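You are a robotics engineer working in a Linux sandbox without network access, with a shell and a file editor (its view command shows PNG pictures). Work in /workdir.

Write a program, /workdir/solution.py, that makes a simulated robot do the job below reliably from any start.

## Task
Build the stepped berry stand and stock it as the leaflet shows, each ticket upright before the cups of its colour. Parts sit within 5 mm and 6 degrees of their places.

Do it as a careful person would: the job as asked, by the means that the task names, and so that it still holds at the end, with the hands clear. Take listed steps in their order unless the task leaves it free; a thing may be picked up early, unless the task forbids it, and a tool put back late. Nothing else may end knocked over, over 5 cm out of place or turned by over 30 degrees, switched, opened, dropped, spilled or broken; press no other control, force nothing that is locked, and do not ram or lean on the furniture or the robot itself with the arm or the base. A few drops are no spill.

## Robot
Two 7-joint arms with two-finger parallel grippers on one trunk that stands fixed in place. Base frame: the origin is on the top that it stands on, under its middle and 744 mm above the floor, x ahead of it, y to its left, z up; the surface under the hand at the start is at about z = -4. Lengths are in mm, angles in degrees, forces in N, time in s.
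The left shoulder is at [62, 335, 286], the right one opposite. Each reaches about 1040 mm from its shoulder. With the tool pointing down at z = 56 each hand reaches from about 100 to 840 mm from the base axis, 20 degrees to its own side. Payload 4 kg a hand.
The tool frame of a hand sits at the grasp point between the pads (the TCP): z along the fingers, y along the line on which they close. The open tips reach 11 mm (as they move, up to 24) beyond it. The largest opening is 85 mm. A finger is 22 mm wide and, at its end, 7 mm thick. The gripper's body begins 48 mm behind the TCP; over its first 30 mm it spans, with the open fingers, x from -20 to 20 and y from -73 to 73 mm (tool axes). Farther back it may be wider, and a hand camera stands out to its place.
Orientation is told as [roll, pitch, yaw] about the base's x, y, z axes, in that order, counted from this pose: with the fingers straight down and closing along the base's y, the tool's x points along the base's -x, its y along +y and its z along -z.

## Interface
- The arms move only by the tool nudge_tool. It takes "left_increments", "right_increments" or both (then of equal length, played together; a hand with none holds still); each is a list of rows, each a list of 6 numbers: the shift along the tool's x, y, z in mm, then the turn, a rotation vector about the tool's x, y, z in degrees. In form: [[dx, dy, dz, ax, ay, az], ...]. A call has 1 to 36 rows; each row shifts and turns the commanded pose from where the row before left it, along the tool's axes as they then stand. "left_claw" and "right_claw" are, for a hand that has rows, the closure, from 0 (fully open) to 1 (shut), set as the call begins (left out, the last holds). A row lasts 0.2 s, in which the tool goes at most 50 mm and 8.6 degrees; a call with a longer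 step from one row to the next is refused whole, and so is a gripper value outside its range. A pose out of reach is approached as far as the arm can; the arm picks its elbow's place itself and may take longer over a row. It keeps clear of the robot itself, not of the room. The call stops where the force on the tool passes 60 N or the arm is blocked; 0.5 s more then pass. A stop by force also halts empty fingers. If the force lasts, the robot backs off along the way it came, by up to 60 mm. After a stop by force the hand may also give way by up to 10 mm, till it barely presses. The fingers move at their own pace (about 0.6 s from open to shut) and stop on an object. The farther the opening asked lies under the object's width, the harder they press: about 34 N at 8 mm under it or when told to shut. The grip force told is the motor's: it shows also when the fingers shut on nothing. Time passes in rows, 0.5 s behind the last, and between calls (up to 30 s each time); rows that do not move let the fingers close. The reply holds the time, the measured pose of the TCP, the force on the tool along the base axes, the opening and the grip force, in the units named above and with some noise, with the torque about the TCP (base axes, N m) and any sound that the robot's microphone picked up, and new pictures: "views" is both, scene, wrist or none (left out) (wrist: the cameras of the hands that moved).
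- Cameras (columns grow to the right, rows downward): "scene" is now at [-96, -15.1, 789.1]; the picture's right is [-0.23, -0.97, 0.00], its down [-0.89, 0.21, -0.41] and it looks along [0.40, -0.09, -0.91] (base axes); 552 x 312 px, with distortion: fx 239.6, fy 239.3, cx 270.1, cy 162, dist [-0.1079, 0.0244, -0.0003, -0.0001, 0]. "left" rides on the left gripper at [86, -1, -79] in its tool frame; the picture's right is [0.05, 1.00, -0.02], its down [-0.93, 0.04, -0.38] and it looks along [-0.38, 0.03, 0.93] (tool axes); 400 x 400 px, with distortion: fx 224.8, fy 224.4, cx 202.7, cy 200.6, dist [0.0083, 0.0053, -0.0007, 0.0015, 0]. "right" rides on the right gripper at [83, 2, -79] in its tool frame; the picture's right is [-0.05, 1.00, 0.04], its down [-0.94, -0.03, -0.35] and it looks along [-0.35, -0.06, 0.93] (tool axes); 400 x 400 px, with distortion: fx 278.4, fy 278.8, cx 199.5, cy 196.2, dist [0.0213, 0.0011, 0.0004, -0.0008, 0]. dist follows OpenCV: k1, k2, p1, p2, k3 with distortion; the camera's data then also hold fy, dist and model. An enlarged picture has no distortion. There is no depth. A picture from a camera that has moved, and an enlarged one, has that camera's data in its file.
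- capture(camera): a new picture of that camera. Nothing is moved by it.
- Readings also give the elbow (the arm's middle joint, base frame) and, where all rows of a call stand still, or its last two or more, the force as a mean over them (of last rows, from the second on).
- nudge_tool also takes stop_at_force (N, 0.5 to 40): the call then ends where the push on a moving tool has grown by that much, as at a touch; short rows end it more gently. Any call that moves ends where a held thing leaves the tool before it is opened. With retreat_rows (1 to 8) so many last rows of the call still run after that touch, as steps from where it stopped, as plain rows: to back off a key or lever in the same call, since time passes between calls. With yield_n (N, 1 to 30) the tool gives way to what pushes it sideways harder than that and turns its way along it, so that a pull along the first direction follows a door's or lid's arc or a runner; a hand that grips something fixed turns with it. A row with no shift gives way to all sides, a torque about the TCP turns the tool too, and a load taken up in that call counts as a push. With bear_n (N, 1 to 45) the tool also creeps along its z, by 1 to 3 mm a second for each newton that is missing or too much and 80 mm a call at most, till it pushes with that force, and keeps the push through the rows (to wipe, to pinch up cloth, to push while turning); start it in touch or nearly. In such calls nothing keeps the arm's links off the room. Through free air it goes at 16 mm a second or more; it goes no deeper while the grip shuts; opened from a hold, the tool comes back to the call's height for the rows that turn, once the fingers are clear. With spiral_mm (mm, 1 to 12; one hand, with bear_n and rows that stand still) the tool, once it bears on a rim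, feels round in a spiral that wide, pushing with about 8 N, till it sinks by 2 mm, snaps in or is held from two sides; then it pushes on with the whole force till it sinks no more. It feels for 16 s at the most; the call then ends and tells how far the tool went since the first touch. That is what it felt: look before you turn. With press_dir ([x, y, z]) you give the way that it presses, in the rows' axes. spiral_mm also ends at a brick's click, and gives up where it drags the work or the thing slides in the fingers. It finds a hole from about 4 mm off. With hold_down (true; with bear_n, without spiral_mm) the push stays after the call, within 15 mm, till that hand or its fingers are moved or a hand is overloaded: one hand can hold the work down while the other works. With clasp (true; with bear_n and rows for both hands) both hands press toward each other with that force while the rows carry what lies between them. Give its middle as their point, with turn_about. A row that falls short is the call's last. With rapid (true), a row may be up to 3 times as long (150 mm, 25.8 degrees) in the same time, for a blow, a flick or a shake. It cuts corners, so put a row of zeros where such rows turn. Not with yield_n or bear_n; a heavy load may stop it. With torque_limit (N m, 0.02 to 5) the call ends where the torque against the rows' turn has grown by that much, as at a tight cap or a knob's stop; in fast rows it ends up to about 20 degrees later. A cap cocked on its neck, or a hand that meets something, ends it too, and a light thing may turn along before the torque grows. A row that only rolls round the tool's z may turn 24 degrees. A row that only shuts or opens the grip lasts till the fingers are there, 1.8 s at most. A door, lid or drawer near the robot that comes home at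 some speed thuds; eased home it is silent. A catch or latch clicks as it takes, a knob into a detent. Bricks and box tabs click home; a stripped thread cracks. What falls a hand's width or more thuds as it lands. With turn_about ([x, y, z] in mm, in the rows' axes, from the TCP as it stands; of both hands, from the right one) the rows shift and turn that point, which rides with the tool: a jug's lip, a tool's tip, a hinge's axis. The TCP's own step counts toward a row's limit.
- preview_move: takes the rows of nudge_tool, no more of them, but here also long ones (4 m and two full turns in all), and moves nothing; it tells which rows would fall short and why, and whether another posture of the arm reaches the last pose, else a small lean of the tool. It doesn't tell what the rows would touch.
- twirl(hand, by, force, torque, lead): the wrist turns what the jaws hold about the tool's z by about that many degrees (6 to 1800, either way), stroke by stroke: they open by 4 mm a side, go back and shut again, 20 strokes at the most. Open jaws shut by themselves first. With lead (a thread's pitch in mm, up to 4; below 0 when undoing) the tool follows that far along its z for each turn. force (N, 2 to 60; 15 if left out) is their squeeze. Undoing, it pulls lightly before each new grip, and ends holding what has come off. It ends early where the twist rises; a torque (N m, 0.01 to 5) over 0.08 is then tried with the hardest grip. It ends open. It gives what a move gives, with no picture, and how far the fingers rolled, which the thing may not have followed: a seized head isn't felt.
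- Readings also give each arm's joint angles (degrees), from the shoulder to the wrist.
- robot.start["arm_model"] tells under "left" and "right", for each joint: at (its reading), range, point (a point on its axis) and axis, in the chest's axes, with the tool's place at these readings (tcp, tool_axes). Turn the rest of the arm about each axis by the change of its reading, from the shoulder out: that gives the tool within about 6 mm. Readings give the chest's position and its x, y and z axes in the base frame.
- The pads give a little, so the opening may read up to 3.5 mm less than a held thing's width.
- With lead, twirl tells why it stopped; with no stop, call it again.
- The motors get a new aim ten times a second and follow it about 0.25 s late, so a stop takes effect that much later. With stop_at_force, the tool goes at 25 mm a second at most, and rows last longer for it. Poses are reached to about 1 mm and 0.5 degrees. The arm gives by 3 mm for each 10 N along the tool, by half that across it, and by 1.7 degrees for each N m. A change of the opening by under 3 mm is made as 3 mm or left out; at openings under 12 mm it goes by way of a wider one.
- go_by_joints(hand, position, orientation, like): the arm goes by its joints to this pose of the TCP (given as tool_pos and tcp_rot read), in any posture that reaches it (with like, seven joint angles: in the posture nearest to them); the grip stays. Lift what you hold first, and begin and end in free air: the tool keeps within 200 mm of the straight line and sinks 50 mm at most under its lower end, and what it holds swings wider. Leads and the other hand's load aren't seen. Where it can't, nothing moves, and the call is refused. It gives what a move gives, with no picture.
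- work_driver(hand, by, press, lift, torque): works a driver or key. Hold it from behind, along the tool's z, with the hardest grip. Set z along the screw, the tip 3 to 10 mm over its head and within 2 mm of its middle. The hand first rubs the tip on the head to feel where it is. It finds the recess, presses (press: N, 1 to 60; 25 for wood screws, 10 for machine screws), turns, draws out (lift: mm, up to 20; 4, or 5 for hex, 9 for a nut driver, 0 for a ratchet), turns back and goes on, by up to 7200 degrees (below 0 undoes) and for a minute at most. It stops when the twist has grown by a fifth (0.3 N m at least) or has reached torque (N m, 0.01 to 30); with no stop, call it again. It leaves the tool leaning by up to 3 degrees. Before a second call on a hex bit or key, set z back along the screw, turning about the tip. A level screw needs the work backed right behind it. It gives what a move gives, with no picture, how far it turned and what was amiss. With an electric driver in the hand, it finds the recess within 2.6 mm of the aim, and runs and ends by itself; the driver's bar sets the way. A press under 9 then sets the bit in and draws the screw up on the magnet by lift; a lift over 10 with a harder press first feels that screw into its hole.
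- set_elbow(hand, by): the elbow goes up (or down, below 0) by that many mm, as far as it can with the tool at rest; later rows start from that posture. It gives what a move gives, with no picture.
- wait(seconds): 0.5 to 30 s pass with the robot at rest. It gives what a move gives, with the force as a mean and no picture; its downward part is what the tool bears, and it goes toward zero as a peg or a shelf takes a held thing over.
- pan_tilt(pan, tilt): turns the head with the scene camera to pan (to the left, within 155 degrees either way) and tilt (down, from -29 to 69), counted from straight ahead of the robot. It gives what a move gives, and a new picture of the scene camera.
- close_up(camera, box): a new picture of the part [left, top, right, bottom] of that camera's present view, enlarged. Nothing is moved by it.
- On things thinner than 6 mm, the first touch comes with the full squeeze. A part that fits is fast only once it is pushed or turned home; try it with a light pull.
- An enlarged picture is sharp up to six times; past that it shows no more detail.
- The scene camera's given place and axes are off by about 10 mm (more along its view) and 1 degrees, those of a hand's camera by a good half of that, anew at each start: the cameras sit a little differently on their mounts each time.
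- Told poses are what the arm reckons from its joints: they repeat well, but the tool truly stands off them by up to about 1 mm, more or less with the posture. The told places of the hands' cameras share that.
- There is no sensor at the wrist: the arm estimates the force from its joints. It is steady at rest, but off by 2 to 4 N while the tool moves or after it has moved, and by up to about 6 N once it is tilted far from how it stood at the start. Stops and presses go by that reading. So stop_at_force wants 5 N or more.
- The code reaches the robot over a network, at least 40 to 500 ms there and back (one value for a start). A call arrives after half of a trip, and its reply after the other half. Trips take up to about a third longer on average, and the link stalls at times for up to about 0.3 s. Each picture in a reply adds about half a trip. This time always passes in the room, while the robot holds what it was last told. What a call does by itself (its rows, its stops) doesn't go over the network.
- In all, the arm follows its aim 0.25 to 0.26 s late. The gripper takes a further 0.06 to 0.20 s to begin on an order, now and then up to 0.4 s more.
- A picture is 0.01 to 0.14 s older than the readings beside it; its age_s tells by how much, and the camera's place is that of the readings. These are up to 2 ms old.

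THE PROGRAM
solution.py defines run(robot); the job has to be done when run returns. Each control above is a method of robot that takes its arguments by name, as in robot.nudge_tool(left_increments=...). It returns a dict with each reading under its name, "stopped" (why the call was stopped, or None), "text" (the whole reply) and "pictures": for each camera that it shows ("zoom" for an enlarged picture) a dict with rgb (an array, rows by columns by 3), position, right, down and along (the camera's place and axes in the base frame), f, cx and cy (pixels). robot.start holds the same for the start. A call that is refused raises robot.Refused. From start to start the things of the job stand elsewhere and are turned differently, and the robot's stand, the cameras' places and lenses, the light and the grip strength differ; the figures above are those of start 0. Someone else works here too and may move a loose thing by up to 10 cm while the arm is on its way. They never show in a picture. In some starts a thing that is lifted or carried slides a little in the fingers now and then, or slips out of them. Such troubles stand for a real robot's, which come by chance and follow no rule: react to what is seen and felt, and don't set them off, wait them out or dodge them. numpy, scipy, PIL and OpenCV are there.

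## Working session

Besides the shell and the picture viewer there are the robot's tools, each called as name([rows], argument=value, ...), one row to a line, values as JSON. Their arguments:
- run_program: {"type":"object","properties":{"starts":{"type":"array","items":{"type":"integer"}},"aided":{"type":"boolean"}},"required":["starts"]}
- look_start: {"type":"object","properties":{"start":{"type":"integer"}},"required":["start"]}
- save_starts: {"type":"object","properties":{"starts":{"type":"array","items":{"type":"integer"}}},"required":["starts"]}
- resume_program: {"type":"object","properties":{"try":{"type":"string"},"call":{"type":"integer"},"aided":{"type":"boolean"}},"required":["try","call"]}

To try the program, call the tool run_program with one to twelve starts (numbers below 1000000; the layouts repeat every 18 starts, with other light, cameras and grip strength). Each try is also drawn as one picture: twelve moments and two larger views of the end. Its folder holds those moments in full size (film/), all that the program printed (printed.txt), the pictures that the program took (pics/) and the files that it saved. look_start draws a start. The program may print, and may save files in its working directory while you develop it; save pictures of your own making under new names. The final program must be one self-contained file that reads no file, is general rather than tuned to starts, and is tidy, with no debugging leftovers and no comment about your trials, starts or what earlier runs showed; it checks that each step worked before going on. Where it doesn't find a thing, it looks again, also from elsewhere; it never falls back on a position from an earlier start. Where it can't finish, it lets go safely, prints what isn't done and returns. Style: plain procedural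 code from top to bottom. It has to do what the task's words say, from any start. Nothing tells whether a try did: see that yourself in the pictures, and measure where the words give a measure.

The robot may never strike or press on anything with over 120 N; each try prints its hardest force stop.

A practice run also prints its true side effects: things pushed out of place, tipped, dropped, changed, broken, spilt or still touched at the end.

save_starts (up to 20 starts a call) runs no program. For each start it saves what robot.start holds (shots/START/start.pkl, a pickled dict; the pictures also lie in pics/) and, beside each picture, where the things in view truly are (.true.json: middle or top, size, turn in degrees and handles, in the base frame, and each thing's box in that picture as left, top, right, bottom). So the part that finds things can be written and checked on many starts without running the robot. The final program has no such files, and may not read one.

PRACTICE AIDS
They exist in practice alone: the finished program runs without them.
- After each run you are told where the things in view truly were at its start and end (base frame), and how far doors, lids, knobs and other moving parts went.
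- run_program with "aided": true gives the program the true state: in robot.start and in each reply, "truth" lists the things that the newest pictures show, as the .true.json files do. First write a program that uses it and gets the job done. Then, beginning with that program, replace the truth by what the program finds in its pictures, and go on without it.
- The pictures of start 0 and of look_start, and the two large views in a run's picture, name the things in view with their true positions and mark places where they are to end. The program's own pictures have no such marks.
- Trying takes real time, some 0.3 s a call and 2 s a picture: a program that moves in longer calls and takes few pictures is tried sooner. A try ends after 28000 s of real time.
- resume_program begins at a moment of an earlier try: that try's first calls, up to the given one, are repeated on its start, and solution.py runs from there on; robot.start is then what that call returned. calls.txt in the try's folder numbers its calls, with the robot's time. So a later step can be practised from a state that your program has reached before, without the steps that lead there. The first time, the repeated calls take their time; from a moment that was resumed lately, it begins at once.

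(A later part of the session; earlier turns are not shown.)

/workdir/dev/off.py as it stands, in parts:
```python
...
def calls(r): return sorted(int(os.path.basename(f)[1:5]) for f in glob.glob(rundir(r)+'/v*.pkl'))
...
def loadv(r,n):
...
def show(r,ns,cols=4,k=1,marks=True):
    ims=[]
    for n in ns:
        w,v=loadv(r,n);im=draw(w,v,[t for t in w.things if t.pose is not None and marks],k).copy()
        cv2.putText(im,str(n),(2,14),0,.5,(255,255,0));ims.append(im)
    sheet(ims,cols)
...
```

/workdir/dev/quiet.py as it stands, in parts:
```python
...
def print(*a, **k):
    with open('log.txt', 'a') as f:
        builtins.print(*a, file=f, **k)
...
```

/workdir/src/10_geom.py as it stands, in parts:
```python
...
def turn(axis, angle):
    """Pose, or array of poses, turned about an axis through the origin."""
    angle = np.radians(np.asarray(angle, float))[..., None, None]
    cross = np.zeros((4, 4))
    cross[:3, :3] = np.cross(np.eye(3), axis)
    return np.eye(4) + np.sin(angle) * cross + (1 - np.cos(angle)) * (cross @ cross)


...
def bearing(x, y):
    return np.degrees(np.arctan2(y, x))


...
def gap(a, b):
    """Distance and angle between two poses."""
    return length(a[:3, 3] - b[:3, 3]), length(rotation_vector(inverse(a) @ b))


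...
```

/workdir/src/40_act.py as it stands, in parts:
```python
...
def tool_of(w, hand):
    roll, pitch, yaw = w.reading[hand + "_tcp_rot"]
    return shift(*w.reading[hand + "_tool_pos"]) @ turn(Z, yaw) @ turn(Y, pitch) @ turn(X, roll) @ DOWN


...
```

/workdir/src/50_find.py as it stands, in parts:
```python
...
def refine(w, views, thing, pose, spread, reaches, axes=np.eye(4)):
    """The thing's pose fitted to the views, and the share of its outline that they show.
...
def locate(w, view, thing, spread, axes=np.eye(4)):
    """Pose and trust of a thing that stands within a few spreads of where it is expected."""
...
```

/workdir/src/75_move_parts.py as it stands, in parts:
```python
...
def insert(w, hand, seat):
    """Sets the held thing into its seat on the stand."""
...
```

run_program(starts=[0,1,3,4,5,6], aided=true)

```text
start 0: the program ran to its end; ended at 921 s after 627 calls; force stops 0; side effects: none; picture: runs/019_start0/film.png
truly, at the start (base frame, mm): grooved plinth middle [284.0, -54.0, 13.0], turned 79.0 degrees; stepped side middle [573.0, 243.0, 60.0], turned 91.0 degrees; stepped side middle [623.0, 244.0, 60.0], turned 91.0 degrees; cup tread middle [240.0, 306.0, 2.0], turned -100.0 degrees; cup tread middle [396.0, 281.0, 2.0], turned -94.0 degrees; cup tread middle [483.0, 219.0, 2.0], turned -101.0 degrees; cranberry cup middle [508.0, -92.0, 29.0], turned -59.0 degrees; cranberry cup middle [223.0, -445.0, 29.0], turned -78.0 degrees; cranberry ticket middle [434.0, -314.0, 20.0], turned -96.0 degrees; blueberry cup middle [-14.0, -230.0, 29.0], turned 25.0 degrees; blueberry cup middle [522.0, -497.0, 29.0], turned 37.0 degrees; blueberry ticket middle [426.0, -389.0, 20.0], turned 84.0 degrees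; gooseberry cup middle [355.0, -320.0, 29.0], turned 167.0 degrees; gooseberry cup middle [266.0, -332.0, 29.0], turned 93.0 degrees; gooseberry cup middle [531.0, 30.0, 29.0], turned 74.0 degrees; gooseberry ticket middle [441.0, -240.0, 20.0], turned 84.0 degrees
truly, at the end (base frame, mm): grooved plinth middle [284.0, -54.0, 13.0], turned 79.0 degrees; stepped side middle [297.0, 73.0, 60.0], turned 169.0 degrees; stepped side middle [251.0, -176.0, 60.0], turned 170.0 degrees; cup tread middle [274.0, -51.0, 77.0], turned -101.0 degrees; cup tread middle [207.0, -39.0, 109.0], turned -100.0 degrees; cup tread middle [340.0, -64.0, 44.0], turned -100.0 degrees; cranberry cup middle [194.0, -113.0, 140.0], turned 135.0 degrees; cranberry cup middle [325.0, -137.0, 75.0], turned -50.0 degrees; cranberry cup middle [260.0, -126.0, 108.0], turned 11.0 degrees; cranberry ticket middle [380.0, -148.0, 38.0], turned -101.0 degrees; blueberry cup middle [206.0, -39.0, 140.0], turned 4.0 degrees; blueberry cup middle [274.0, -51.0, 108.0], turned -65.0 degrees; blueberry cup middle [339.0, -64.0, 75.0], turned 16.0 degrees; blueberry ticket middle [393.0, -74.0, 38.0], turned -100.0 degrees; gooseberry cup middle [220.0, 35.0, 140.0], turned -73.0 degrees; gooseberry cup middle [287.0, 22.0, 108.0], turned 171.0 degrees

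start 1: the program ran to its end; ended at 717 s after 481 calls; force stops 0; side effects: bs cranberry0 broken; picture: runs/019_start1/film.png
truly, at the start (base frame, mm): grooved plinth middle [323.0, -140.0, 7.0], turned 13.0 degrees; stepped side middle [459.0, 112.0, 51.0], turned 94.0 degrees; stepped side middle [506.0, 116.0, 51.0], turned 94.0 degrees; cup tread middle [131.0, 145.0, -3.0], turned -84.0 degrees; cup tread middle [270.0, 125.0, -3.0], turned -66.0 degrees; cup tread middle [366.0, 202.0, -3.0], turned -78.0 degrees; cranberry cup middle [541.0, -188.0, 22.0], turned 81.0 degrees; cranberry cup middle [433.0, -444.0, 22.0], turned 171.0 degrees; cranberry cup middle [228.0, -596.0, 22.0], turned -173.0 degrees; cranberry ticket middle [536.0, -380.0, 14.0], turned -85.0 degrees; blueberry cup middle [272.0, -333.0, 22.0], turned 169.0 degrees; blueberry cup middle [320.0, -533.0, 22.0], turned -99.0 degrees; blueberry cup middle [625.0, -427.0, 22.0], turned 10.0 degrees; blueberry ticket middle [530.0, -310.0, 14.0], turned 95.0 degrees; gooseberry cup middle [442.0, -379.0, 22.0], turned -29.0 degrees; gooseberry cup middle [282.0, -401.0, 22.0], turned 88.0 degrees
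truly, at the end (base frame, mm): grooved plinth middle [323.0, -140.0, 7.0], turned 13.0 degrees; stepped side middle [435.0, -105.0, 51.0], turned 103.0 degrees; stepped side middle [207.0, -156.0, 51.0], turned 103.0 degrees; cup tread middle [321.0, -130.0, 66.0], turned -168.0 degrees; cup tread middle [307.0, -70.0, 96.0], turned -167.0 degrees; cup tread middle [334.0, -191.0, 36.0], turned 13.0 degrees; cranberry cup middle [266.0, -206.0, 62.0], turned 63.0 degrees; cranberry cup middle [492.0, -331.0, 12.0], turned -98.0 degrees; cranberry cup middle [178.0, -626.0, 22.0], turned -174.0 degrees; cranberry ticket middle [552.0, -380.0, 14.0], turned -92.0 degrees; blueberry cup middle [272.0, -333.0, 22.0], turned 169.0 degrees; blueberry cup middle [320.0, -533.0, 22.0], turned -99.0 degrees; blueberry cup middle [625.0, -427.0, 22.0], turned 10.0 degrees; blueberry ticket middle [554.0, -311.0, 14.0], turned 88.0 degrees; gooseberry cup middle [442.0, -379.0, 22.0], turned -29.0 degrees; gooseberry cup middle [282.0, -401.0, 22.0], turned 88.0 degrees

start 3: the program ran to its end; ended at 336 s after 178 calls; force stops 0; side effects: none; picture: runs/019_start3/film.png
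truly, at the start (base frame, mm): grooved plinth middle [305.0, -252.0, 14.0], turned 178.0 degrees; stepped side middle [532.0, 79.0, 63.0], turned 77.0 degrees; stepped side middle [585.0, 67.0, 63.0], turned 77.0 degrees; cup tread middle [174.0, 109.0, 2.0], turned 84.0 degrees; cup tread middle [314.0, 65.0, 2.0], turned -95.0 degrees; cup tread middle [421.0, 105.0, 2.0], turned -92.0 degrees; cranberry cup middle [-36.0, -458.0, 31.0], turned 92.0 degrees; cranberry cup middle [88.0, -450.0, 31.0], turned -148.0 degrees; cranberry cup middle [312.0, -590.0, 31.0], turned -139.0 degrees; cranberry ticket middle [399.0, -539.0, 21.0], turned -98.0 degrees; blueberry cup middle [372.0, -736.0, 31.0], turned 28.0 degrees; blueberry cup middle [84.0, -595.0, 31.0], turned -106.0 degrees; blueberry cup middle [531.0, -567.0, 31.0], turned -6.0 degrees; blueberry ticket middle [410.0, -461.0, 21.0], turned 82.0 degrees; gooseberry cup middle [219.0, -526.0, 31.0], turned 14.0 degrees; gooseberry cup middle [341.0, -461.0, 31.0], turned 49.0 degrees
truly, at the end (base frame, mm): grooved plinth middle [305.0, -252.0, 14.0], turned 178.0 degrees; stepped side middle [532.0, 79.0, 63.0], turned 77.0 degrees; stepped side middle [437.0, -270.0, 63.0], turned -92.0 degrees; cup tread middle [174.0, 109.0, 2.0], turned 84.0 degrees; cup tread middle [314.0, 65.0, 2.0], turned -95.0 degrees; cup tread middle [421.0, 105.0, 2.0], turned -92.0 degrees; cranberry cup middle [-36.0, -458.0, 31.0], turned 92.0 degrees; cranberry cup middle [312.0, -590.0, 31.0], turned -139.0 degrees; cranberry ticket middle [399.0, -539.0, 21.0], turned -98.0 degrees; blueberry cup middle [372.0, -736.0, 31.0], turned 28.0 degrees; blueberry cup middle [531.0, -567.0, 31.0], turned -6.0 degrees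; blueberry ticket middle [410.0, -461.0, 21.0], turned 82.0 degrees; gooseberry cup middle [219.0, -526.0, 31.0], turned 14.0 degrees; gooseberry cup middle [341.0, -461.0, 31.0], turned 49.0 degrees; gooseberry cup middle [238.0, -452.0, 31.0], turned -3.0 degrees; gooseberry ticket middle [388.0, -618.0, 21.0], turned 82.0 degrees

start 4: the program ran to its end; ended at 390 s after 194 calls; force stops 0; side effects: none; picture: runs/019_start4/film.png
truly, at the start (base frame, mm): grooved plinth middle [350.0, -39.0, 9.0], turned -80.0 degrees; stepped side middle [487.0, 297.0, 57.0], turned 81.0 degrees; stepped side middle [538.0, 289.0, 57.0], turned 81.0 degrees; cup tread middle [72.0, 213.0, -2.0], turned -178.0 degrees; cup tread middle [304.0, 300.0, -2.0], turned -89.0 degrees; cup tread middle [382.0, 333.0, -2.0], turned -88.0 degrees; cranberry cup middle [360.0, -263.0, 26.0], turned 150.0 degrees; cranberry cup middle [428.0, -342.0, 26.0], turned -64.0 degrees; cranberry cup middle [331.0, -486.0, 26.0], turned 69.0 degrees; cranberry ticket middle [509.0, -314.0, 16.0], turned -83.0 degrees; blueberry cup middle [448.0, -473.0, 26.0], turned -64.0 degrees; blueberry cup middle [122.0, -191.0, 26.0], turned -145.0 degrees; blueberry cup middle [565.0, -249.0, 26.0], turned -153.0 degrees; blueberry ticket middle [499.0, -238.0, 17.0], turned -83.0 degrees; gooseberry cup middle [111.0, 14.0, 26.0], turned -54.0 degrees; gooseberry cup middle [330.0, -375.0, 26.0], turned -143.0 degrees
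truly, at the end (base frame, mm): grooved plinth middle [350.0, -39.0, 9.0], turned -81.0 degrees; stepped side middle [383.0, -165.0, 57.0], turned 10.0 degrees; stepped side middle [341.0, 91.0, 57.0], turned 9.0 degrees; cup tread middle [72.0, 213.0, -2.0], turned -178.0 degrees; cup tread middle [293.0, -49.0, 41.0], turned -81.0 degrees; cup tread middle [362.0, -38.0, 75.0], turned -81.0 degrees; cranberry cup middle [360.0, -263.0, 26.0], turned 150.0 degrees; cranberry cup middle [428.0, -342.0, 26.0], turned -64.0 degrees; cranberry cup middle [331.0, -486.0, 26.0], turned 69.0 degrees; cranberry ticket middle [509.0, -314.0, 16.0], turned -83.0 degrees; blueberry cup middle [448.0, -473.0, 26.0], turned -64.0 degrees; blueberry cup middle [122.0, -191.0, 26.0], turned -145.0 degrees; blueberry cup middle [565.0, -249.0, 26.0], turned -153.0 degrees; blueberry ticket middle [499.0, -238.0, 17.0], turned -83.0 degrees; gooseberry cup middle [111.0, 14.0, 26.0], turned -54.0 degrees; gooseberry cup middle [330.0, -375.0, 26.0], turned -143.0 degrees

start 5: the program ran to its end; ended at 357 s after 195 calls; force stops 0; side effects: none; picture: runs/019_start5/film.png
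truly, at the start (base frame, mm): grooved plinth middle [353.0, -22.0, 16.0], turned -77.0 degrees; stepped side middle [435.0, 386.0, 59.0], turned 91.0 degrees; stepped side middle [482.0, 387.0, 59.0], turned 91.0 degrees; cup tread middle [71.0, 203.0, 6.0], turned -170.0 degrees; cup tread middle [271.0, 281.0, 6.0], turned -79.0 degrees; cup tread middle [340.0, 320.0, 6.0], turned -77.0 degrees; cranberry cup middle [235.0, -433.0, 31.0], turned 126.0 degrees; cranberry cup middle [353.0, -447.0, 31.0], turned -79.0 degrees; cranberry cup middle [154.0, -322.0, 31.0], turned 87.0 degrees; cranberry ticket middle [519.0, -263.0, 22.0], turned -77.0 degrees; blueberry cup middle [409.0, -261.0, 31.0], turned -163.0 degrees; blueberry cup middle [628.0, -278.0, 31.0], turned 86.0 degrees; blueberry cup middle [133.0, -131.0, 31.0], turned -124.0 degrees; blueberry ticket middle [503.0, -196.0, 22.0], turned -77.0 degrees; gooseberry cup middle [330.0, -306.0, 31.0], turned 16.0 degrees; gooseberry cup middle [240.0, -220.0, 31.0], turned -133.0 degrees
truly, at the end (base frame, mm): grooved plinth middle [353.0, -22.0, 16.0], turned -77.0 degrees; stepped side middle [339.0, 94.0, 59.0], turned 13.0 degrees; stepped side middle [389.0, -133.0, 59.0], turned 13.0 degrees; cup tread middle [71.0, 203.0, 6.0], turned -170.0 degrees; cup tread middle [303.0, -33.0, 44.0], turned -77.0 degrees; cup tread middle [364.0, -20.0, 74.0], turned -77.0 degrees; cranberry cup middle [235.0, -433.0, 31.0], turned 126.0 degrees; cranberry cup middle [353.0, -447.0, 31.0], turned -79.0 degrees; cranberry cup middle [154.0, -322.0, 31.0], turned 87.0 degrees; cranberry ticket middle [519.0, -263.0, 22.0], turned -77.0 degrees; blueberry cup middle [409.0, -261.0, 31.0], turned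 -163.0 degrees; blueberry cup middle [628.0, -278.0, 31.0], turned 86.0 degrees; blueberry cup middle [133.0, -131.0, 31.0], turned -124.0 degrees; blueberry ticket middle [503.0, -196.0, 22.0], turned -77.0 degrees; gooseberry cup middle [330.0, -306.0, 31.0], turned 16.0 degrees; gooseberry cup middle [240.0, -220.0, 31.0], turned -133.0 degrees

start 6: the program ran to its end; ended at 556 s after 427 calls; force stops 0; side effects: bs side1 is still touched; picture: runs/019_start6/film.png
truly, at the start (base frame, mm): grooved plinth middle [263.0, 53.0, 14.0], turned -94.0 degrees; stepped side middle [441.0, 205.0, 59.0], turned 88.0 degrees; stepped side middle [490.0, 204.0, 59.0], turned 88.0 degrees; cup tread middle [171.0, 457.0, 3.0], turned 90.0 degrees; cup tread middle [294.0, 359.0, 3.0], turned -89.0 degrees; cup tread middle [391.0, 361.0, 3.0], turned -99.0 degrees; cranberry cup middle [194.0, -277.0, 29.0], turned -80.0 degrees; cranberry cup middle [338.0, -446.0, 29.0], turned 23.0 degrees; cranberry cup middle [559.0, -266.0, 29.0], turned 162.0 degrees; cranberry ticket middle [406.0, -256.0, 20.0], turned -93.0 degrees; blueberry cup middle [226.0, -165.0, 29.0], turned -106.0 degrees; blueberry cup middle [-10.0, -194.0, 29.0], turned 32.0 degrees; blueberry cup middle [430.0, -64.0, 29.0], turned -80.0 degrees; blueberry ticket middle [410.0, -184.0, 21.0], turned -93.0 degrees; gooseberry cup middle [342.0, -383.0, 29.0], turned 162.0 degrees; gooseberry cup middle [101.0, -166.0, 29.0], turned 80.0 degrees
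truly, at the end (base frame, mm): grooved plinth middle [251.0, 62.0, 14.0], turned -91.0 degrees; stepped side middle [265.0, 182.0, 59.0], turned -2.0 degrees; stepped side middle [432.0, 328.0, 678.0], turned -180.0 degrees; cup tread middle [171.0, 457.0, 3.0], turned 90.0 degrees; cup tread middle [294.0, 359.0, 3.0], turned -89.0 degrees; cup tread middle [391.0, 361.0, 3.0], turned -99.0 degrees; cranberry cup middle [194.0, -277.0, 29.0], turned -80.0 degrees; cranberry cup middle [338.0, -446.0, 29.0], turned 23.0 degrees; cranberry cup middle [559.0, -266.0, 29.0], turned 162.0 degrees; cranberry ticket middle [406.0, -256.0, 20.0], turned -93.0 degrees; blueberry cup middle [226.0, -165.0, 29.0], turned -106.0 degrees; blueberry cup middle [-10.0, -194.0, 29.0], turned 32.0 degrees; blueberry cup middle [430.0, -64.0, 29.0], turned -80.0 degrees; blueberry ticket middle [410.0, -184.0, 21.0], turned -93.0 degrees; gooseberry cup middle [342.0, -383.0, 29.0], turned 162.0 degrees; gooseberry cup middle [101.0, -166.0, 29.0], turned 80.0 degrees
```

```bash
cd /workdir && cat > dev/lg.sh <<'E'
#!/bin/bash
# brief log
for d in "$@"; do echo "=== $d"; grep -v "^  \(stand\|held\|loose\|tread\|watch\|in \|seat\|grip\)\|^==\|^calib\|^leaflet" /workdir/runs/$d/log.txt | cut -c1-170; done
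E
chmod +x dev/lg.sh; dev/lg.sh 019_start{0,3,4,5}; grep -v "^  loose" runs/019_start1/log.txt | tail -n +60 | cut -c1-150
```

```text
=== 019_start0
  side 0.89looked [498.31 155.48  -4.36] []
strength {'left': 27.3, 'right': 27.1}
side left cost 1.3 lean 0 [624.62 245.35  -0.28]
side left cost 0.6 lean 0 [571.43 242.95  -0.37]
tread left cost 0.2 lean 0 [481.62 219.07  -4.24]
tread right cost 0.6 lean 0 [238.85 306.18  -4.29]
   [177] nudge_tool stopped: stopped in row 10 (right hand): the force on the tool changed by as much as was asked; the
tread right cost 0.3 lean 0 [396.18 282.29  -4.28]
red cup left cost 0.5 lean 0 [506.8  -91.72  -4.34]
red cup left cost 2.5 lean 24 [ 222.39 -444.63   -4.33]
red cup right cost 4.1 lean 24 [ 177.2  -538.78   -4.34]
blue cup right cost 1.1 lean 0 [ 519.59 -494.22   -4.32]
blue cup left cost 3.1 lean 12 [ -16.33 -228.66   -4.31]
blue cup right cost 11.0 lean 48 [ 137.86 -400.57   -4.35]
green cup right cost 1.1 lean 0 [530.08  29.88  -4.36]
green cup left cost 1.6 lean 0 [ 264.53 -331.8    -4.35]
green cup left cost 0.8 lean 12 [ 353.61 -320.43   -4.33]
red ticket left cost 4.1 lean 12 [ 431.72 -313.39   -0.33]
blue ticket right cost 4.9 lean 12 [ 424.96 -388.93   -0.35]
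green ticket left cost 3.9 lean 24 [ 441.1  -240.2    -0.37]
   [604] nudge_tool stopped: stopped in row 7 (left hand): the force on the tool changed by as much as was asked; the c
open []
=== 019_start3
strength {'left': 37.4, 'right': 52.3}
side right cost 2.3 lean 0 [584.92  67.13  -0.56]
side left cost 3.3 lean 24 [531.79  78.73  -0.58]
  side 0.31TROUBLE: the side is not where it was.
  side 0.79side left cost 4.8 lean 24 [532.62  79.01  -0.55]
  side 0.32TROUBLE: the side is not where it was.
  side 0.78side left cost 6.8 lean 24 [532.61  78.98  -0.55]
  side 0.39TROUBLE: the side is not where it was.
  side 0.77side left cost 8.8 lean 24 [532.59  78.96  -0.55]
  side 0.25TROUBLE: the side is not where it was.
open ['side', 'tread', 'tread', 'tread', 'red cup', 'red cup', 'red cup', 'blue cup', 'blue cup', 'blue cup', 'green cup', 'green cup', 'green cup', 'red ticket', 'blue t
=== 019_start4
side left cost 2.8 lean 0 [536.38 288.85  -3.65]
side left cost 0.6 lean 0 [486.24 297.89  -3.63]
tread right cost 3.7 lean 0 [302.63 300.05  -7.59]
tread right cost 1.7 lean 12 [380.95 333.25  -7.64]
TROUBLE: no tread can be taken to its seat.
TROUBLE: no tread can be taken to its seat.
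TROUBLE: no tread can be taken to its seat.
TROUBLE: no tread can be taken to its seat.
open ['tread', 'red cup', 'red cup', 'red cup', 'blue cup', 'blue cup', 'blue cup', 'green cup', 'green cup', 'green cup', 'red ticket', 'blue ticket', 'green ticket']
=== 019_start5
side left cost 4.6 lean 0 [435.13 385.35   3.46]
side left cost 0.6 lean 0 [480.61 386.63   3.4 ]
tread right cost 2.4 lean 0 [272.24 280.77  -0.57]
tread right cost 1.5 lean 0 [340.85 319.81  -0.57]
tread right cost 15.1 lean 36 [ 72.4  202.48  -0.48]
TROUBLE: no clear way for the right arm.
tread right cost 17.1 lean 36 [ 72.4  202.48  -0.48]
TROUBLE: no clear way for the right arm.
tread right cost 19.1 lean 36 [ 72.4  202.48  -0.48]
TROUBLE: no clear way for the right arm.
tread right cost 21.1 lean 36 [ 72.4  202.48  -0.48]
TROUBLE: no clear way for the right arm.
open ['tread', 'red cup', 'red cup', 'red cup', 'blue cup', 'blue cup', 'blue cup', 'green cup', 'green cup', 'green cup', 'red ticket', 'blue ticket', 'green ticket']
  held [ 0.17  0.16  0.17  0.04 -0.1   0.02] 0.98 50.8 55.9
  watch [-0.59  0.5  -0.03] 0.87
  held [-0.15  0.46 -0.16 -0.07  0.04  0.04] 0.92 50.8 55.7
  stand [-0.21  0.03  0.08  0.15] 0.96
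  held [-0.35 -0.18  0.03 -0.03  0.03 -0.  ] 0.96 50.8 56.0
  stand [-0.07  0.24  0.02  0.07] 0.86
  held [ 0.31 -0.23  0.03 -0.02  0.02 -0.05] 0.98 50.8 55.6
  in [-0.08 -0.21 -0.   -0.18 -0.04 -0.13]
  stand [-0.22 -0.18  0.08 -0.05] 0.88
  seat tread [-0.29 -0.07 -0.19 -0.04  0.09 -0.07] 0.91
== call 207 clock 317.1 cpu 32
red cup left cost 1.1 lean 12 [ 540.06 -188.88   -8.64]
  grip 2.2 -1.8 0.6
  held [-0.49  1.25  1.89  0.04  0.45  0.01] 0.75 43.2 0.4
  held [ 2.27  0.72 -0.41  0.07 -8.99 -0.02] 0.73 43.2 0.2
  watch [-0.31  0.58 -0.11] 0.79
  held [-5.08  0.3  12.85  0.02  1.17  0.01] 0.74 43.2 1.0
  stand [-0.08  0.78 -0.07 -0.19] 0.88
  held [ 2.66 -0.14 -2.83 -0.01 -3.42 -0.02] 0.7 43.6 0.2
  stand [-0.29 -0.18 -0.02  0.24] 0.81
  held [-6.26  0.07  5.79 -0.05  9.09  0.01] 0.51 43.6 3.5
  in [ 3.5  -4.09 -6.03 -7.08 -6.04 -0.06]
  held [ 5.11 -0.2  -0.43 -0.01 -9.47 -0.03] 0.43 43.2 0.2
  stand [ 0.69 -0.49 -0.03 -0.08] 0.83
  held [ 3.16  0.24 -3.32  0.01 -3.35 -0.  ] 0.63 43.6 3.4
  in [-0.69  0.73  5.42  2.57  1.94  0.14]
  held [-0.75  0.28  2.39  0.   -0.95 -0.  ] 0.44 43.2 0.0
  stand [-0.75  0.03 -0.05  0.17] 0.96
  held [ 8.19  0.28 -6.87  0.03 -9.27 -0.05] 0.41 43.6 2.0
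  in [-3.13  4.72  9.5   7.15  6.15  0.35]
  held [-4.65  0.14  4.8   0.    3.42  0.01] 0.35 43.2 0.5
  stand [ 0.35  0.15 -0.02 -0.04] 0.88
  held [ 1.25  0.26 -7.97 -0.03  9.07  0.05] 0.39 43.6 1.9
  in [ 2.83 -5.25  8.43 -7.07 -5.81 -0.1 ]
  held [ -0.27   0.21   6.57   0.   -10.01   0.  ] 0.33 43.2 0.3
LOST [('cranberry cup', [266.0, -202.0, 67.0], 12)]
TROUBLE: the red cup slipped out.
== call 260 clock 383.4 cpu 42
  red cup 0.0  red cup 0.0looked [  67.59 -668.89   -8.65] ['red cup']
  red cup 0.0looked [ 269.2  -395.84   -8.65] ['red cup']
  red cup 0.0looked [  31.87 -431.56   -8.65] ['red cup']
  red cup 0.0looked [ 304.91 -633.17   -8.65] ['red cup']
  red cup 0.0looked [ 506.52 -360.13   -8.65] ['red cup']
  red cup 0.0looked [ 542.24 -597.45   -8.65] ['red cup']
  red cup 0.0looked [ 233.48 -158.52   -8.65] ['red cup']
  red cup 0.0looked [  -3.85 -194.23   -8.65] ['red cup']
  red cup 0.0looked [-39.57  43.09  -8.65] ['red cup']
  red cup 0.0looked [ 470.81 -122.8    -8.65] ['red cup']
  red cup 0.0looked [ 779.57 -561.74   -8.65] ['red cup']
  red cup 0.0looked [197.76  78.81  -8.65] ['red cup']
  red cup 0.0looked [435.09 114.53  -8.65] ['red cup']
  red cup 0.0looked [-75.28 280.42  -8.65] ['red cup']
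  red cup 0.0looked [162.05 316.14  -8.65] ['red cup']
  red cup 0.0looked [672.42 150.25  -8.65] ['red cup']
  red cup 0.0looked [399.37 351.86  -8.65] ['red cup']
  red cup 0.0looked [636.7  387.57  -8.65] ['red cup']
red cup right cost 4.5 lean 24 [ 227.52 -595.64   -8.64]
  red cup 0.8TROUBLE: the red cup is not where it was.
== call 339 clock 524.0 cpu 53
  red cup 0.0  red cup 0.0looked [  67.59 -668.89   -8.65] ['red cup']
  red cup 0.0looked [ 269.2  -395.84   -8.65] ['red cup']
  red cup 0.0looked [  31.87 -431.56   -8.65] ['red cup']
  red cup 0.0looked [ 304.91 -633.17   -8.65] ['red cup']
  red cup 0.0looked [ 506.52 -360.13   -8.65] ['red cup']
  red cup 0.0looked [ 542.24 -597.45   -8.65] ['red cup']
  red cup 0.0looked [ 233.48 -158.52   -8.65] ['red cup']
  red cup 0.0looked [  -3.85 -194.23   -8.65] ['red cup']
  red cup 0.0looked [-39.57  43.09  -8.65] ['red cup']
  red cup 0.0looked [ 470.81 -122.8    -8.65] ['red cup']
  red cup 0.0looked [ 779.57 -561.74   -8.65] ['red cup']
  red cup 0.0looked [197.76  78.81  -8.65] ['red cup']
  red cup 0.0looked [435.09 114.53  -8.65] ['red cup']
  red cup 0.0looked [-75.28 280.42  -8.65] ['red cup']
  red cup 0.0looked [162.05 316.14  -8.65] ['red cup']
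  red cup 0.0looked [672.42 150.25  -8.65] ['red cup']
  red cup 0.0looked [399.37 351.86  -8.65] ['red cup']
  red cup 0.0looked [636.7  387.57  -8.65] ['red cup']
red cup right cost 4.5 lean 24 [ 431.8  -444.39   -8.61]
  grip 2.2 -2.2 0.7
  held [ 0.04  0.57  0.16 -0.09  0.14  0.04] 0.91 42.8 0.1
  held [-0.09  0.02 -0.13 -0.03  0.15  0.01] 0.82 42.8 0.4
  watch [-0.22  0.14 -0.12] 0.77
  held [-0.07 -0.25 -0.09  0.11  0.14 -0.05] 0.94 42.8 0.5
  stand [ 0.47 -0.62 -0.02 -0.45] 0.81
  held [ 8.04 -0.23 19.31  0.02  3.35 -0.  ] 0.39 44.0 5.9
  stand [ 0.17 -0.05 -0.17 -0.03] 0.85
   [450] nudge_tool stopped: stopped in row 4 (right hand): the held thing left the tool; the commanded pose is now the
   GLIDE 450 wanted [ -3.18   0.4  -10.52   0.06  -3.41  -0.06] miss [ 2.58 -1.07  5.19 -0.    0.01 -0.03] [ 25.8  30.6 -30.3 124.5  31.4  56.3   2.7]
TROUBLE: stopped in row 4 (right hand): the held thing left the tool; the commanded pose is now the measured one.
== call 450 clock 699.2 cpu 65
  held [ 7.    1.18 12.29  0.02 -0.76 -0.01] 0.83 42.8 0.6
   [465] SOUND ['heard: thud']
  watch [-0.77  0.64  0.36] 0.78
  held [-1.93  0.02  6.79 -0.03  5.9   0.03] 0.04 42.8 0.0
LOST [('cranberry cup', [492.0, -331.0, 12.0], 83), ('cranberry ticket', [552.0, -380.0, 14.0], 5), ('blueberry ticket', [554.0, -311.0, 14.0], 6)]
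TROUBLE: the red cup slipped out.
open ['red cup', 'red cup', 'red cup', 'blue cup', 'blue cup', 'blue cup', 'green cup', 'green cup', 'green cup', 'red ticket', 'blue ticket', 'green 
```

View /workdir/runs/019_start0/film.png

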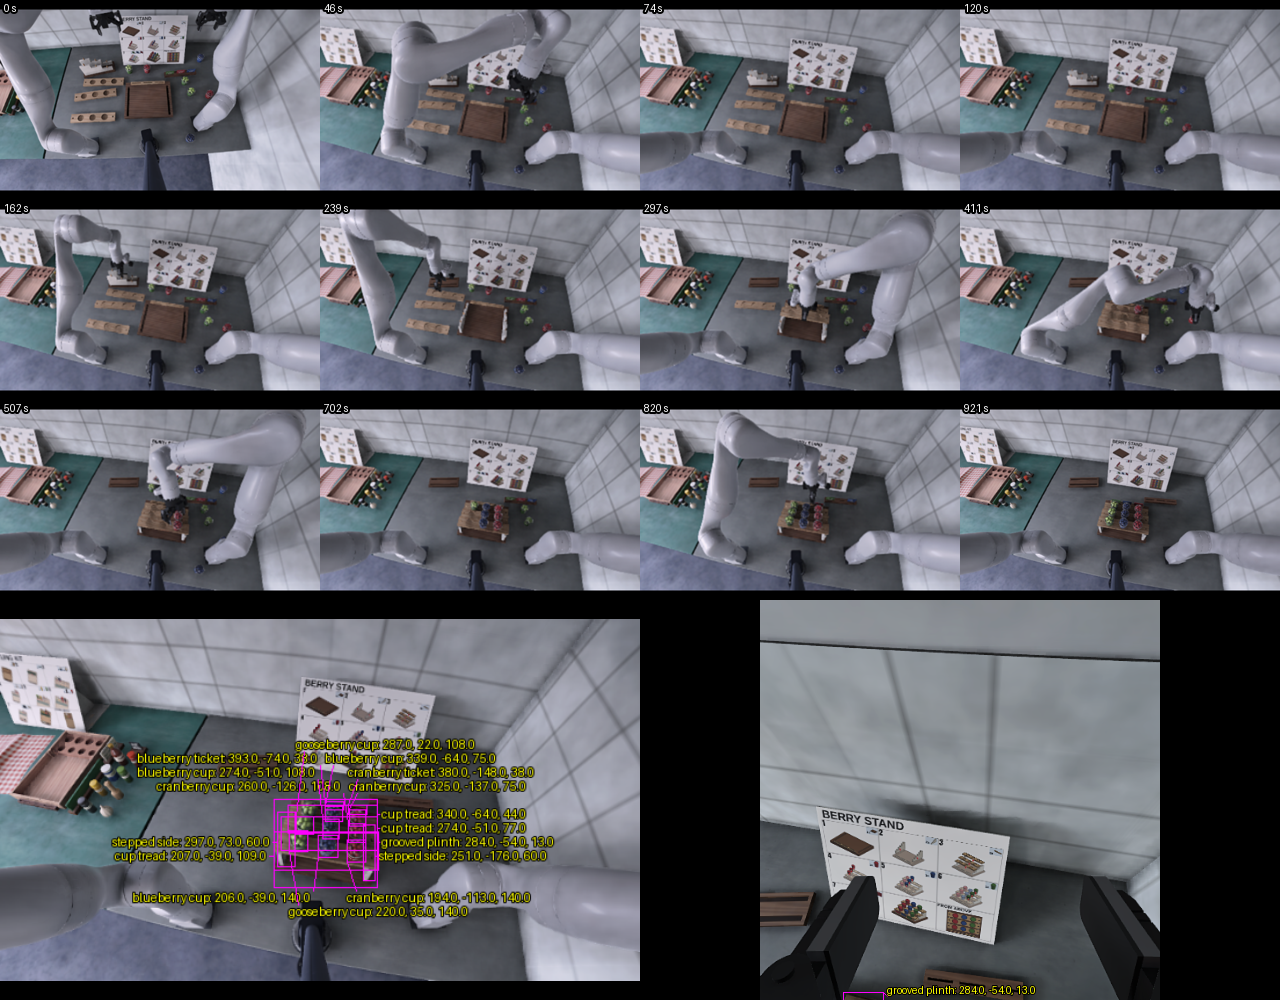

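```bash
cd /workdir && grep -v "^  loose" runs/019_start6/log.txt | head -56 | tail -n +4| cut -c1-130; grep -h -o "strength.*" runs/019*/log.txt; cat > /tmp/a.py <<'E'
import sys;sys.path.insert(0,'dev')
from off import *
show('019_start1',[n for n in calls('019_start1') if 213<n<243][:8],4,1)
E
python3 /tmp/a.py
```

```text
strength {'left': 59.8, 'right': 45.0}
== call 68 clock 136.4 cpu 26
side right cost 4.4 lean 0 [439.76 204.08   1.26]
  tread 0.75  loose [ 0.36 -0.05  0.07  0.02] 0.9
  grip 6.0 -0.1 66.8
  held [-2.1  -0.31  5.3  -0.01  3.62 -0.  ] 0.8 11.5 66.1
  watch [-0.21 -0.27 -0.  ] 0.96
  held [ 2.28 -0.33 -4.84  0.12 -3.51  0.09] 0.86 11.5 66.2
  stand [-0.76  0.77 -0.07 -0.04] 0.99
  held [-0.22  0.06  0.02  0.08 -0.12  0.02] 0.86 11.5 66.3
  stand [-0.14  0.15 -0.01 -0.06] 0.93
  held [-0.15  0.02 -0.19  0.06 -0.07 -0.03] 0.87 11.5 66.5
  in [ 0.08  0.16 -0.33 -0.36 -0.21 -0.03]
  stand [-0.11  0.11  0.04  0.22] 0.86
  seat side [ 0.3  -0.26  0.95 -0.21 -0.49 -0.11] 0.86
== call 97 clock 194.3 cpu 31
side left cost 1.0 lean 0 [489.18 203.8    1.27]
  tread 0.77  loose [-0.2  -0.27 -0.1   0.  ] 0.92
  grip 6.0 -0.1 66.3
  held [-0.39  0.53 -0.75 -0.11 -0.89  0.02] 0.77 11.5 66.5
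  watch [ 1.06 -1.4  -0.13] 0.78
  held [ 0.6  -0.19 -0.64 -0.02 -0.6  -0.1 ] 0.95 11.5 66.7
  stand [ 1.   -0.67 -0.08 -0.16] 1.0
  held [ 0.01  0.11 -1.3  -0.04 -0.49  0.01] 0.96 11.5 66.3
  stand [-0.3   0.02 -0.05 -0.06] 0.8
   [120] nudge_tool stopped: stopped in row 10 (left hand): the force on the tool changed by as much as was asked; the 
  held [ 0.18  0.23 -1.01  0.02 -0.53 -0.05] 1.0 11.5 66.7
  in [ 1.51 -0.05  4.6   0.03 -1.6  -0.02]
  held [ 0.2  -0.23 -0.28  0.02 -0.25  0.05] 0.99 11.5 67.1
  stand [-0.06  0.15 -0.04  0.03] 1.0
   [127] nudge_tool stopped: stopped in row 8 (left hand): the force on the tool changed by as much as was asked; the c
  held [ 0.29  0.08 -0.35  0.02 -0.27 -0.02] 0.98 11.5 66.8
  in [ 0.5  -0.18  7.62  0.29 -0.83 -0.1 ]
  held [-0.03  0.13 -1.09 -0.01 -0.67  0.05] 0.98 11.5 66.3
  stand [-0.03 -0.04 -0.03 -0.  ] 0.94
   [134] nudge_tool stopped: stopped in row 7 (left hand): the force on the tool changed by as much as was asked; the c
  held [ 0.09 -0.1   0.32  0.04  0.32 -0.04] 0.98 11.5 66.7
  in [ 0.64  1.13 10.29  0.15  0.13  0.2 ]
  held [-0.21 -0.16  0.49  0.    0.08  0.08] 0.98 11.5 67.0
  stand [-1.47 -1.27 -0.03 -0.06] 1.0
   [141] nudge_tool stopped: stopped in row 8 (left hand): the force on the tool changed by as much as was asked; the c
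  held [-0.06  0.13  0.08  0.02  0.19 -0.01] 0.88 11.5 66.6
  in [ 0.37 -0.79  8.33 -0.07 -0.5  -0.2 ]
  held [ 0.09  0.09  0.08 -0.01 -0.12 -0.01] 0.98 11.5 66.2
  stand [ 0.26 -0.47 -0.04 -0.08] 1.0
   [148] nudge_tool stopped: stopped in row 9 (left hand): the force on the tool changed by as much as was asked; the c
  held [-0.14 -0.16 -0.23  0.04  0.   -0.03] 0.98 11.5 66.6
  in [ 1.55  0.01  8.37  0.   -0.62  0.02]
  held [ 0.46  0.05  0.17 -0.04  0.05  0.08] 0.96 11.5 66.6
  stand [-0.16 -0.11 -0.04  0.02] 1.0
   [155] nudge_tool stopped: stopped in row 9 (left hand): the force on the tool changed by as much as was asked; the c
  held [-0.37  0.04 -0.44  0.04 -0.18 -0.1 ] 0.98 11.5 66.2
  in [ 0.65 -0.16  8.11  0.11 -0.95  0.01]
strength {'left': 27.3, 'right': 27.1}
strength {'left': 69.3, 'right': 76.2}
strength {'left': 37.4, 'right': 52.3}
strength {'left': 30.7, 'right': 30.9}
strength {'left': 28.4, 'right': 29.6}
strength {'left': 59.8, 'right': 45.0}
```

View /workdir/pics/a.png

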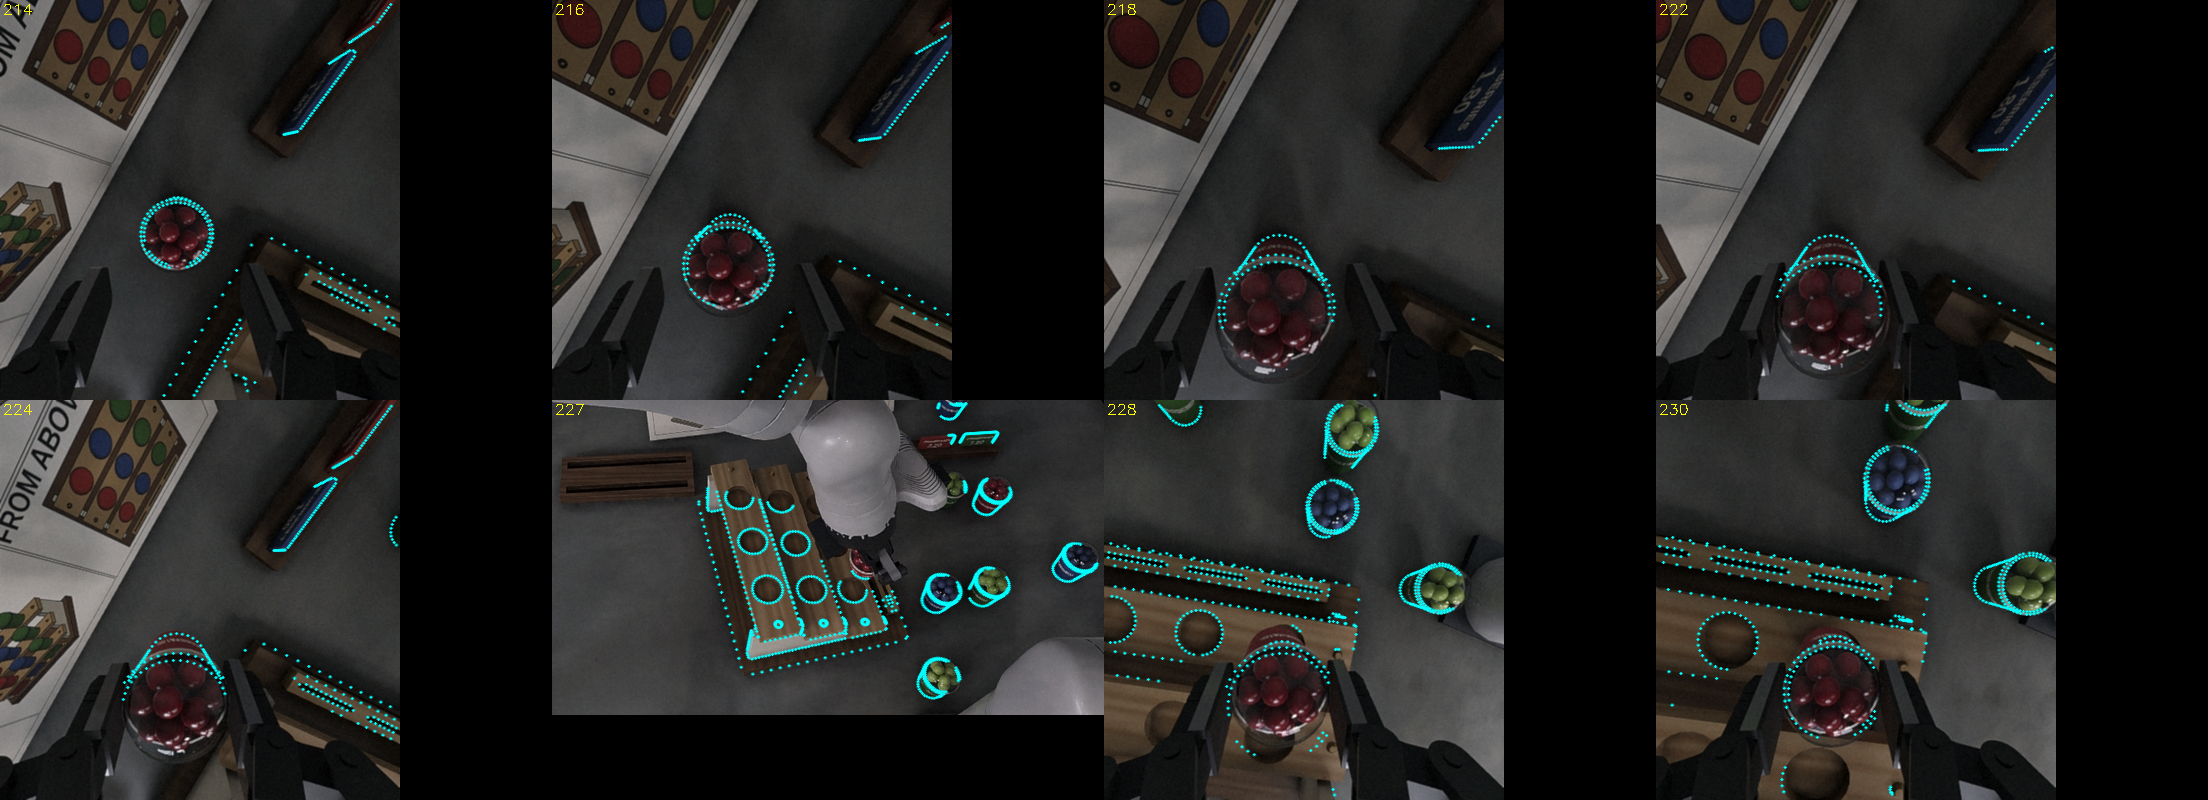

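```bash
cd /workdir && cat > dev/h1.py <<'E'
import sys;sys.path.insert(0,'/workdir/dev')
from off import *
def carries(r):
    out=[];cur=None
    for n in calls(r):
        w,v=loadv(r,n)
        if v.camera=='scene': continue
        th=w.held[v.camera]
        if not th: cur=None;continue
        if cur is None: cur=[];out.append(cur)
        cur.append((n,w,v))
    return out
if __name__=='__main__':
  for r in sys.argv[1:]:
    for c in carries(r):
        h=c[0][2].camera;H=c[0][1].hold[h];line=''
        for n,w,v in c[:5]:
            th=w.held[h];tool=tool_of(w,h);th.pose=tool@H;ax=turn(Z, bearing(*tool[:2, 1]) - 90)
            p0,s0=refine(w,[v],th,th.pose,[.3,.8,.3,.2,.2,.2],[3,2,2],ax)
            p1,s1=locate(w,v,th,[0.05, 0.8, 5, 0.4, 3, 0.01] if th.kind == "cup" else [3, 0.8, 3, 0.4, 4, 0.4],ax)
            line+=' | %.2f %.2f %4.1f %4.1f'%(s0,s1,*gap(p0,p1 if p1 is not None else p0))
        print(r[-2:],c[0][0],th.name.ljust(12),line)
E
python3 dev/h1.py 019_start{0,1,3,4,5,6}
```

```text
t0 85 side          | 0.76 0.59  0.8  0.2 | 0.73 0.84  0.8  0.2 | 0.85 0.86  0.1  0.1 | 0.77 0.88  0.6  0.3
t0 112 side          | 0.74 0.59  0.2  0.1 | 0.79 0.77  0.5  0.3 | 0.82 0.80  0.4  0.3 | 0.90 0.90  0.3  0.2
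t0 139 tread         | 0.93 0.93  0.0  0.1 | 0.88 0.87  0.1  0.1 | 0.97 0.97  0.0  0.0 | 0.97 0.96  0.1  0.0
t0 167 tread         | 0.92 0.90  0.1  0.1 | 0.79 0.80  0.0  0.0 | 0.88 0.89  0.0  0.0 | 0.22 0.91  1.6  0.1
t0 194 tread         | 0.93 0.93  0.0  0.0 | 0.83 0.82  0.1  0.0 | 0.86 0.86  0.0  0.0 | 0.91 0.91  0.1  0.0
t0 223 red cup       | 0.94 0.93  0.2  0.2 | 0.93 0.93  0.3  0.2 | 0.81 0.81  0.2  0.1 | 0.87 0.87  0.2  0.5 | 0.85 0.82  0.7  0.4
t0 255 red cup       | 0.62 0.67  0.8  0.2 | 0.74 0.71  0.2  0.3 | 0.63 0.65  1.9  0.0 | 0.60 0.67  1.2  0.3 | 0.58 0.73 10.3  6.1
t0 322 red cup       | 0.71 0.76  0.4  0.5 | 0.77 0.75  0.4  0.2 | 0.62 0.66  0.6  0.0 | 0.75 0.75  0.4  0.4 | 0.36 0.66  0.7  0.5
t0 352 blue cup      | 0.50 0.47  0.9  0.4 | 0.63 0.46  0.7  0.1 | 0.81 0.81  0.7  0.5 | 0.77 0.76  0.5  0.6 | 0.65 0.70  2.6  2.9
t0 385 blue cup      | 0.87 0.85  0.7  0.9 | 0.88 0.86  0.8  1.0 | 0.84 0.85  0.6  0.8 | 0.84 0.81  0.9  1.1 | 0.63 0.77  0.8  0.5
t0 417 blue cup      | 0.43 0.39  0.4  0.5 | 0.42 0.57  1.7  2.7 | 0.93 0.95  0.4  0.6 | 0.80 0.76  1.0  1.8 | 0.57 0.54  7.6  8.7
t0 448 green cup     | 0.87 0.86  0.5  0.2 | 0.84 0.83  0.5  0.1 | 0.78 0.77  0.4  0.1 | 0.50 0.76  1.4  0.1 | 0.72 0.75  0.8  0.2
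t0 479 green cup     | 0.86 0.85  0.3  0.2 | 0.87 0.81  0.3  0.3 | 0.90 0.92  0.4  0.2 | 0.92 0.89  0.3  0.1 | 0.92 0.91  0.7  0.1
t0 509 green cup     | 0.89 0.87  0.3  0.1 | 0.77 0.77  0.2  0.1 | 0.23 0.72  1.4  0.5 | 0.73 0.73  0.4  0.3 | 0.64 0.70  1.0  1.1
t0 539 red ticket    | 1.00 1.00  1.8  0.3 | 0.91 0.91  1.9  0.4 | 0.98 0.95  1.4  0.6 | 1.00 1.00  0.5  0.9
t0 567 blue ticket   | 0.98 1.00  2.2  4.8 | 1.00 1.00  0.1  0.2 | 1.00 1.00  0.3  0.4 | 1.00 1.00  0.1  0.1
t0 595 green ticket  | 0.98 0.98  1.6  0.5 | 1.00 1.00  1.7  0.5 | 1.00 1.00  1.2  0.5 | 1.00 0.97  1.2  0.7 | 1.00 1.00  0.7  0.3
t1 82 side          | 0.91 0.92  0.7  0.5 | 0.91 0.91  1.0  0.6 | 0.92 0.93  0.8  0.5 | 0.91 0.93  0.7  0.4
t1 110 side          | 0.92 0.92  0.4  0.2 | 0.94 0.90  0.3  0.5 | 0.91 0.94  0.9  0.6 | 0.93 0.90  0.4  0.2
t1 137 tread         | 0.98 0.98  0.1  0.1 | 0.96 0.96  0.0  0.1 | 0.98 0.98  0.0  0.1 | 0.98 0.98  0.0  0.1
t1 166 tread         | 1.00 1.00  0.2  0.1 | 0.94 0.94  0.2  0.1 | 0.97 0.98  0.3  0.1 | 0.99 0.99  0.1  0.1
t1 193 tread         | 0.98 0.98  0.0  0.1 | 0.93 0.94  0.0  0.0 | 0.97 0.97  0.1  0.0 | 0.98 0.98  0.0  0.0
t1 222 red cup       | 0.49 0.75  1.9  0.4 | 0.39 0.57  8.2  0.1 | 0.15 0.30 13.3  6.4 | 0.19 0.31  5.8 10.3 | 0.27 0.50  4.8  8.9
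t1 440 red cup       | 0.87 0.91  0.1  0.2 | 0.84 0.84  0.2  0.3 | 0.92 0.95  0.2  0.3 | 0.11 0.38 15.9  9.4 | 0.14 0.32 10.4  1.1
t3 82 side          | 0.76 0.75  0.9  0.6 | 0.70 0.77  2.5  1.9 | 0.77 0.78  0.6  0.6 | 0.79 0.84  0.1  0.4
t4 77 side          | 0.85 0.91  0.6  0.7 | 0.83 0.90  0.4  0.4 | 0.87 0.85  0.4  0.3 | 0.86 0.86  0.7  0.7
t4 104 side          | 0.90 0.96  0.5  0.6 | 0.81 0.91  0.7  0.8 | 0.92 0.96  0.9  0.5 | 0.86 0.95  0.4  0.4
t4 133 tread         | 0.84 0.84  0.2  0.1 | 0.92 0.94  0.4  0.1 | 0.97 0.97  0.1  0.0 | 0.97 0.95  0.1  0.0
t4 161 tread         | 0.89 0.91  0.5  0.1 | 0.85 0.86  0.2  0.0 | 0.84 0.84  0.1  0.1 | 0.95 0.96  0.1  0.1
t5 77 side          | 0.89 0.87  0.2  0.1 | 0.80 0.90  0.7  1.0 | 0.81 0.88  0.9  0.9 | 0.78 0.87  0.9  1.1
t5 105 side          | 0.88 0.73  0.8  0.4 | 0.79 0.89  1.0  1.1 | 0.87 0.89  0.9  0.9 | 0.78 0.85  0.8  0.9
t5 134 tread         | 0.99 0.99  0.1  0.1 | 0.96 0.96  0.0  0.1 | 1.00 0.99  0.1  0.0 | 1.00 1.00  0.1  0.1
t5 162 tread         | 1.00 1.00  0.0  0.1 | 0.93 0.93  0.0  0.1 | 0.87 0.87  0.1  0.1 | 0.99 0.99  0.1  0.0
t6 82 side          | 0.89 0.80  5.5  3.8 | 0.86 0.86  0.3  0.1 | 0.86 0.85  0.2  0.1 | 0.85 0.88  0.4  0.1
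t6 111 side          | 0.82 0.77  1.4  0.9 | 0.82 0.96  1.5  1.2 | 0.79 0.99  2.1  1.4 | 0.77 1.00  2.1  1.3 | 0.80 0.99  2.3  1.6
```

```bash
cd /workdir && grep -A14 "call 97 " runs/019_start6/log.txt | cut -c1-120; grep -h calib runs/019_start6/log.txt | cut -c1-900; cat > /tmp/a.py <<'E'
import sys;sys.path.insert(0,'dev')
from off import *
print([n for n in calls('019_start6') if 97<n<130])
show('019_start6',[108,111,117,121],2,2)
E
python3 /tmp/a.py
```

```text
== call 97 clock 194.3 cpu 31
side left cost 1.0 lean 0 [489.18 203.8    1.27]
  loose [-0.21 -0.07 -0.08 -0.04] 0.93
  tread 0.77  loose [-0.2  -0.27 -0.1   0.  ] 0.92
  loose [ 0.28 -0.09 -0.09 -0.08] 0.8
  loose [ 0.6   0.15 -0.02 -0.07] 0.92
  grip 6.0 -0.1 66.3
  held [-0.39  0.53 -0.75 -0.11 -0.89  0.02] 0.77 11.5 66.5
  watch [ 1.06 -1.4  -0.13] 0.78
  held [ 0.6  -0.19 -0.64 -0.02 -0.6  -0.1 ] 0.95 11.5 66.7
  stand [ 1.   -0.67 -0.08 -0.16] 1.0
  held [ 0.01  0.11 -1.3  -0.04 -0.49  0.01] 0.96 11.5 66.3
  stand [-0.3   0.02 -0.05 -0.06] 0.8
   [120] nudge_tool stopped: stopped in row 10 (left hand): the force on the tool changed by as much as was asked; the 
  held [ 0.18  0.23 -1.01  0.02 -0.53 -0.05] 1.0 11.5 66.7
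calibrated {'left': array([-0.07, -3.1 , -8.61, -0.66, -0.54, -0.23, -0.03]), 'right': array([ 1.76, -4.58, -7.55, -0.05,  0.3 ,  0.  , -0.06]), 'scene': array([ 1.39,  3.03, 20.48, -0.44, -0.37, -0.24,  0.06])} [0.49 0.57 0.85 0.08 0.07 0.07 0.22 0.42 0.44 0.76 0.06 0.06 0.06 0.2  4.78 3.52 2.79 0.24 0.31 0.16 0.29 0.07 0.09 0.29 0.07 0.  ] [0.96 0.98 1.   1.   1.   0.94 1.   0.99 0.93 1.   0.94 0.99 1.   1.   0.96] [263.36  52.11  -2.77] -93.911163255018 281.8554059742935
[102, 104, 106, 108, 111, 114, 115, 117, 121, 124, 128]
```

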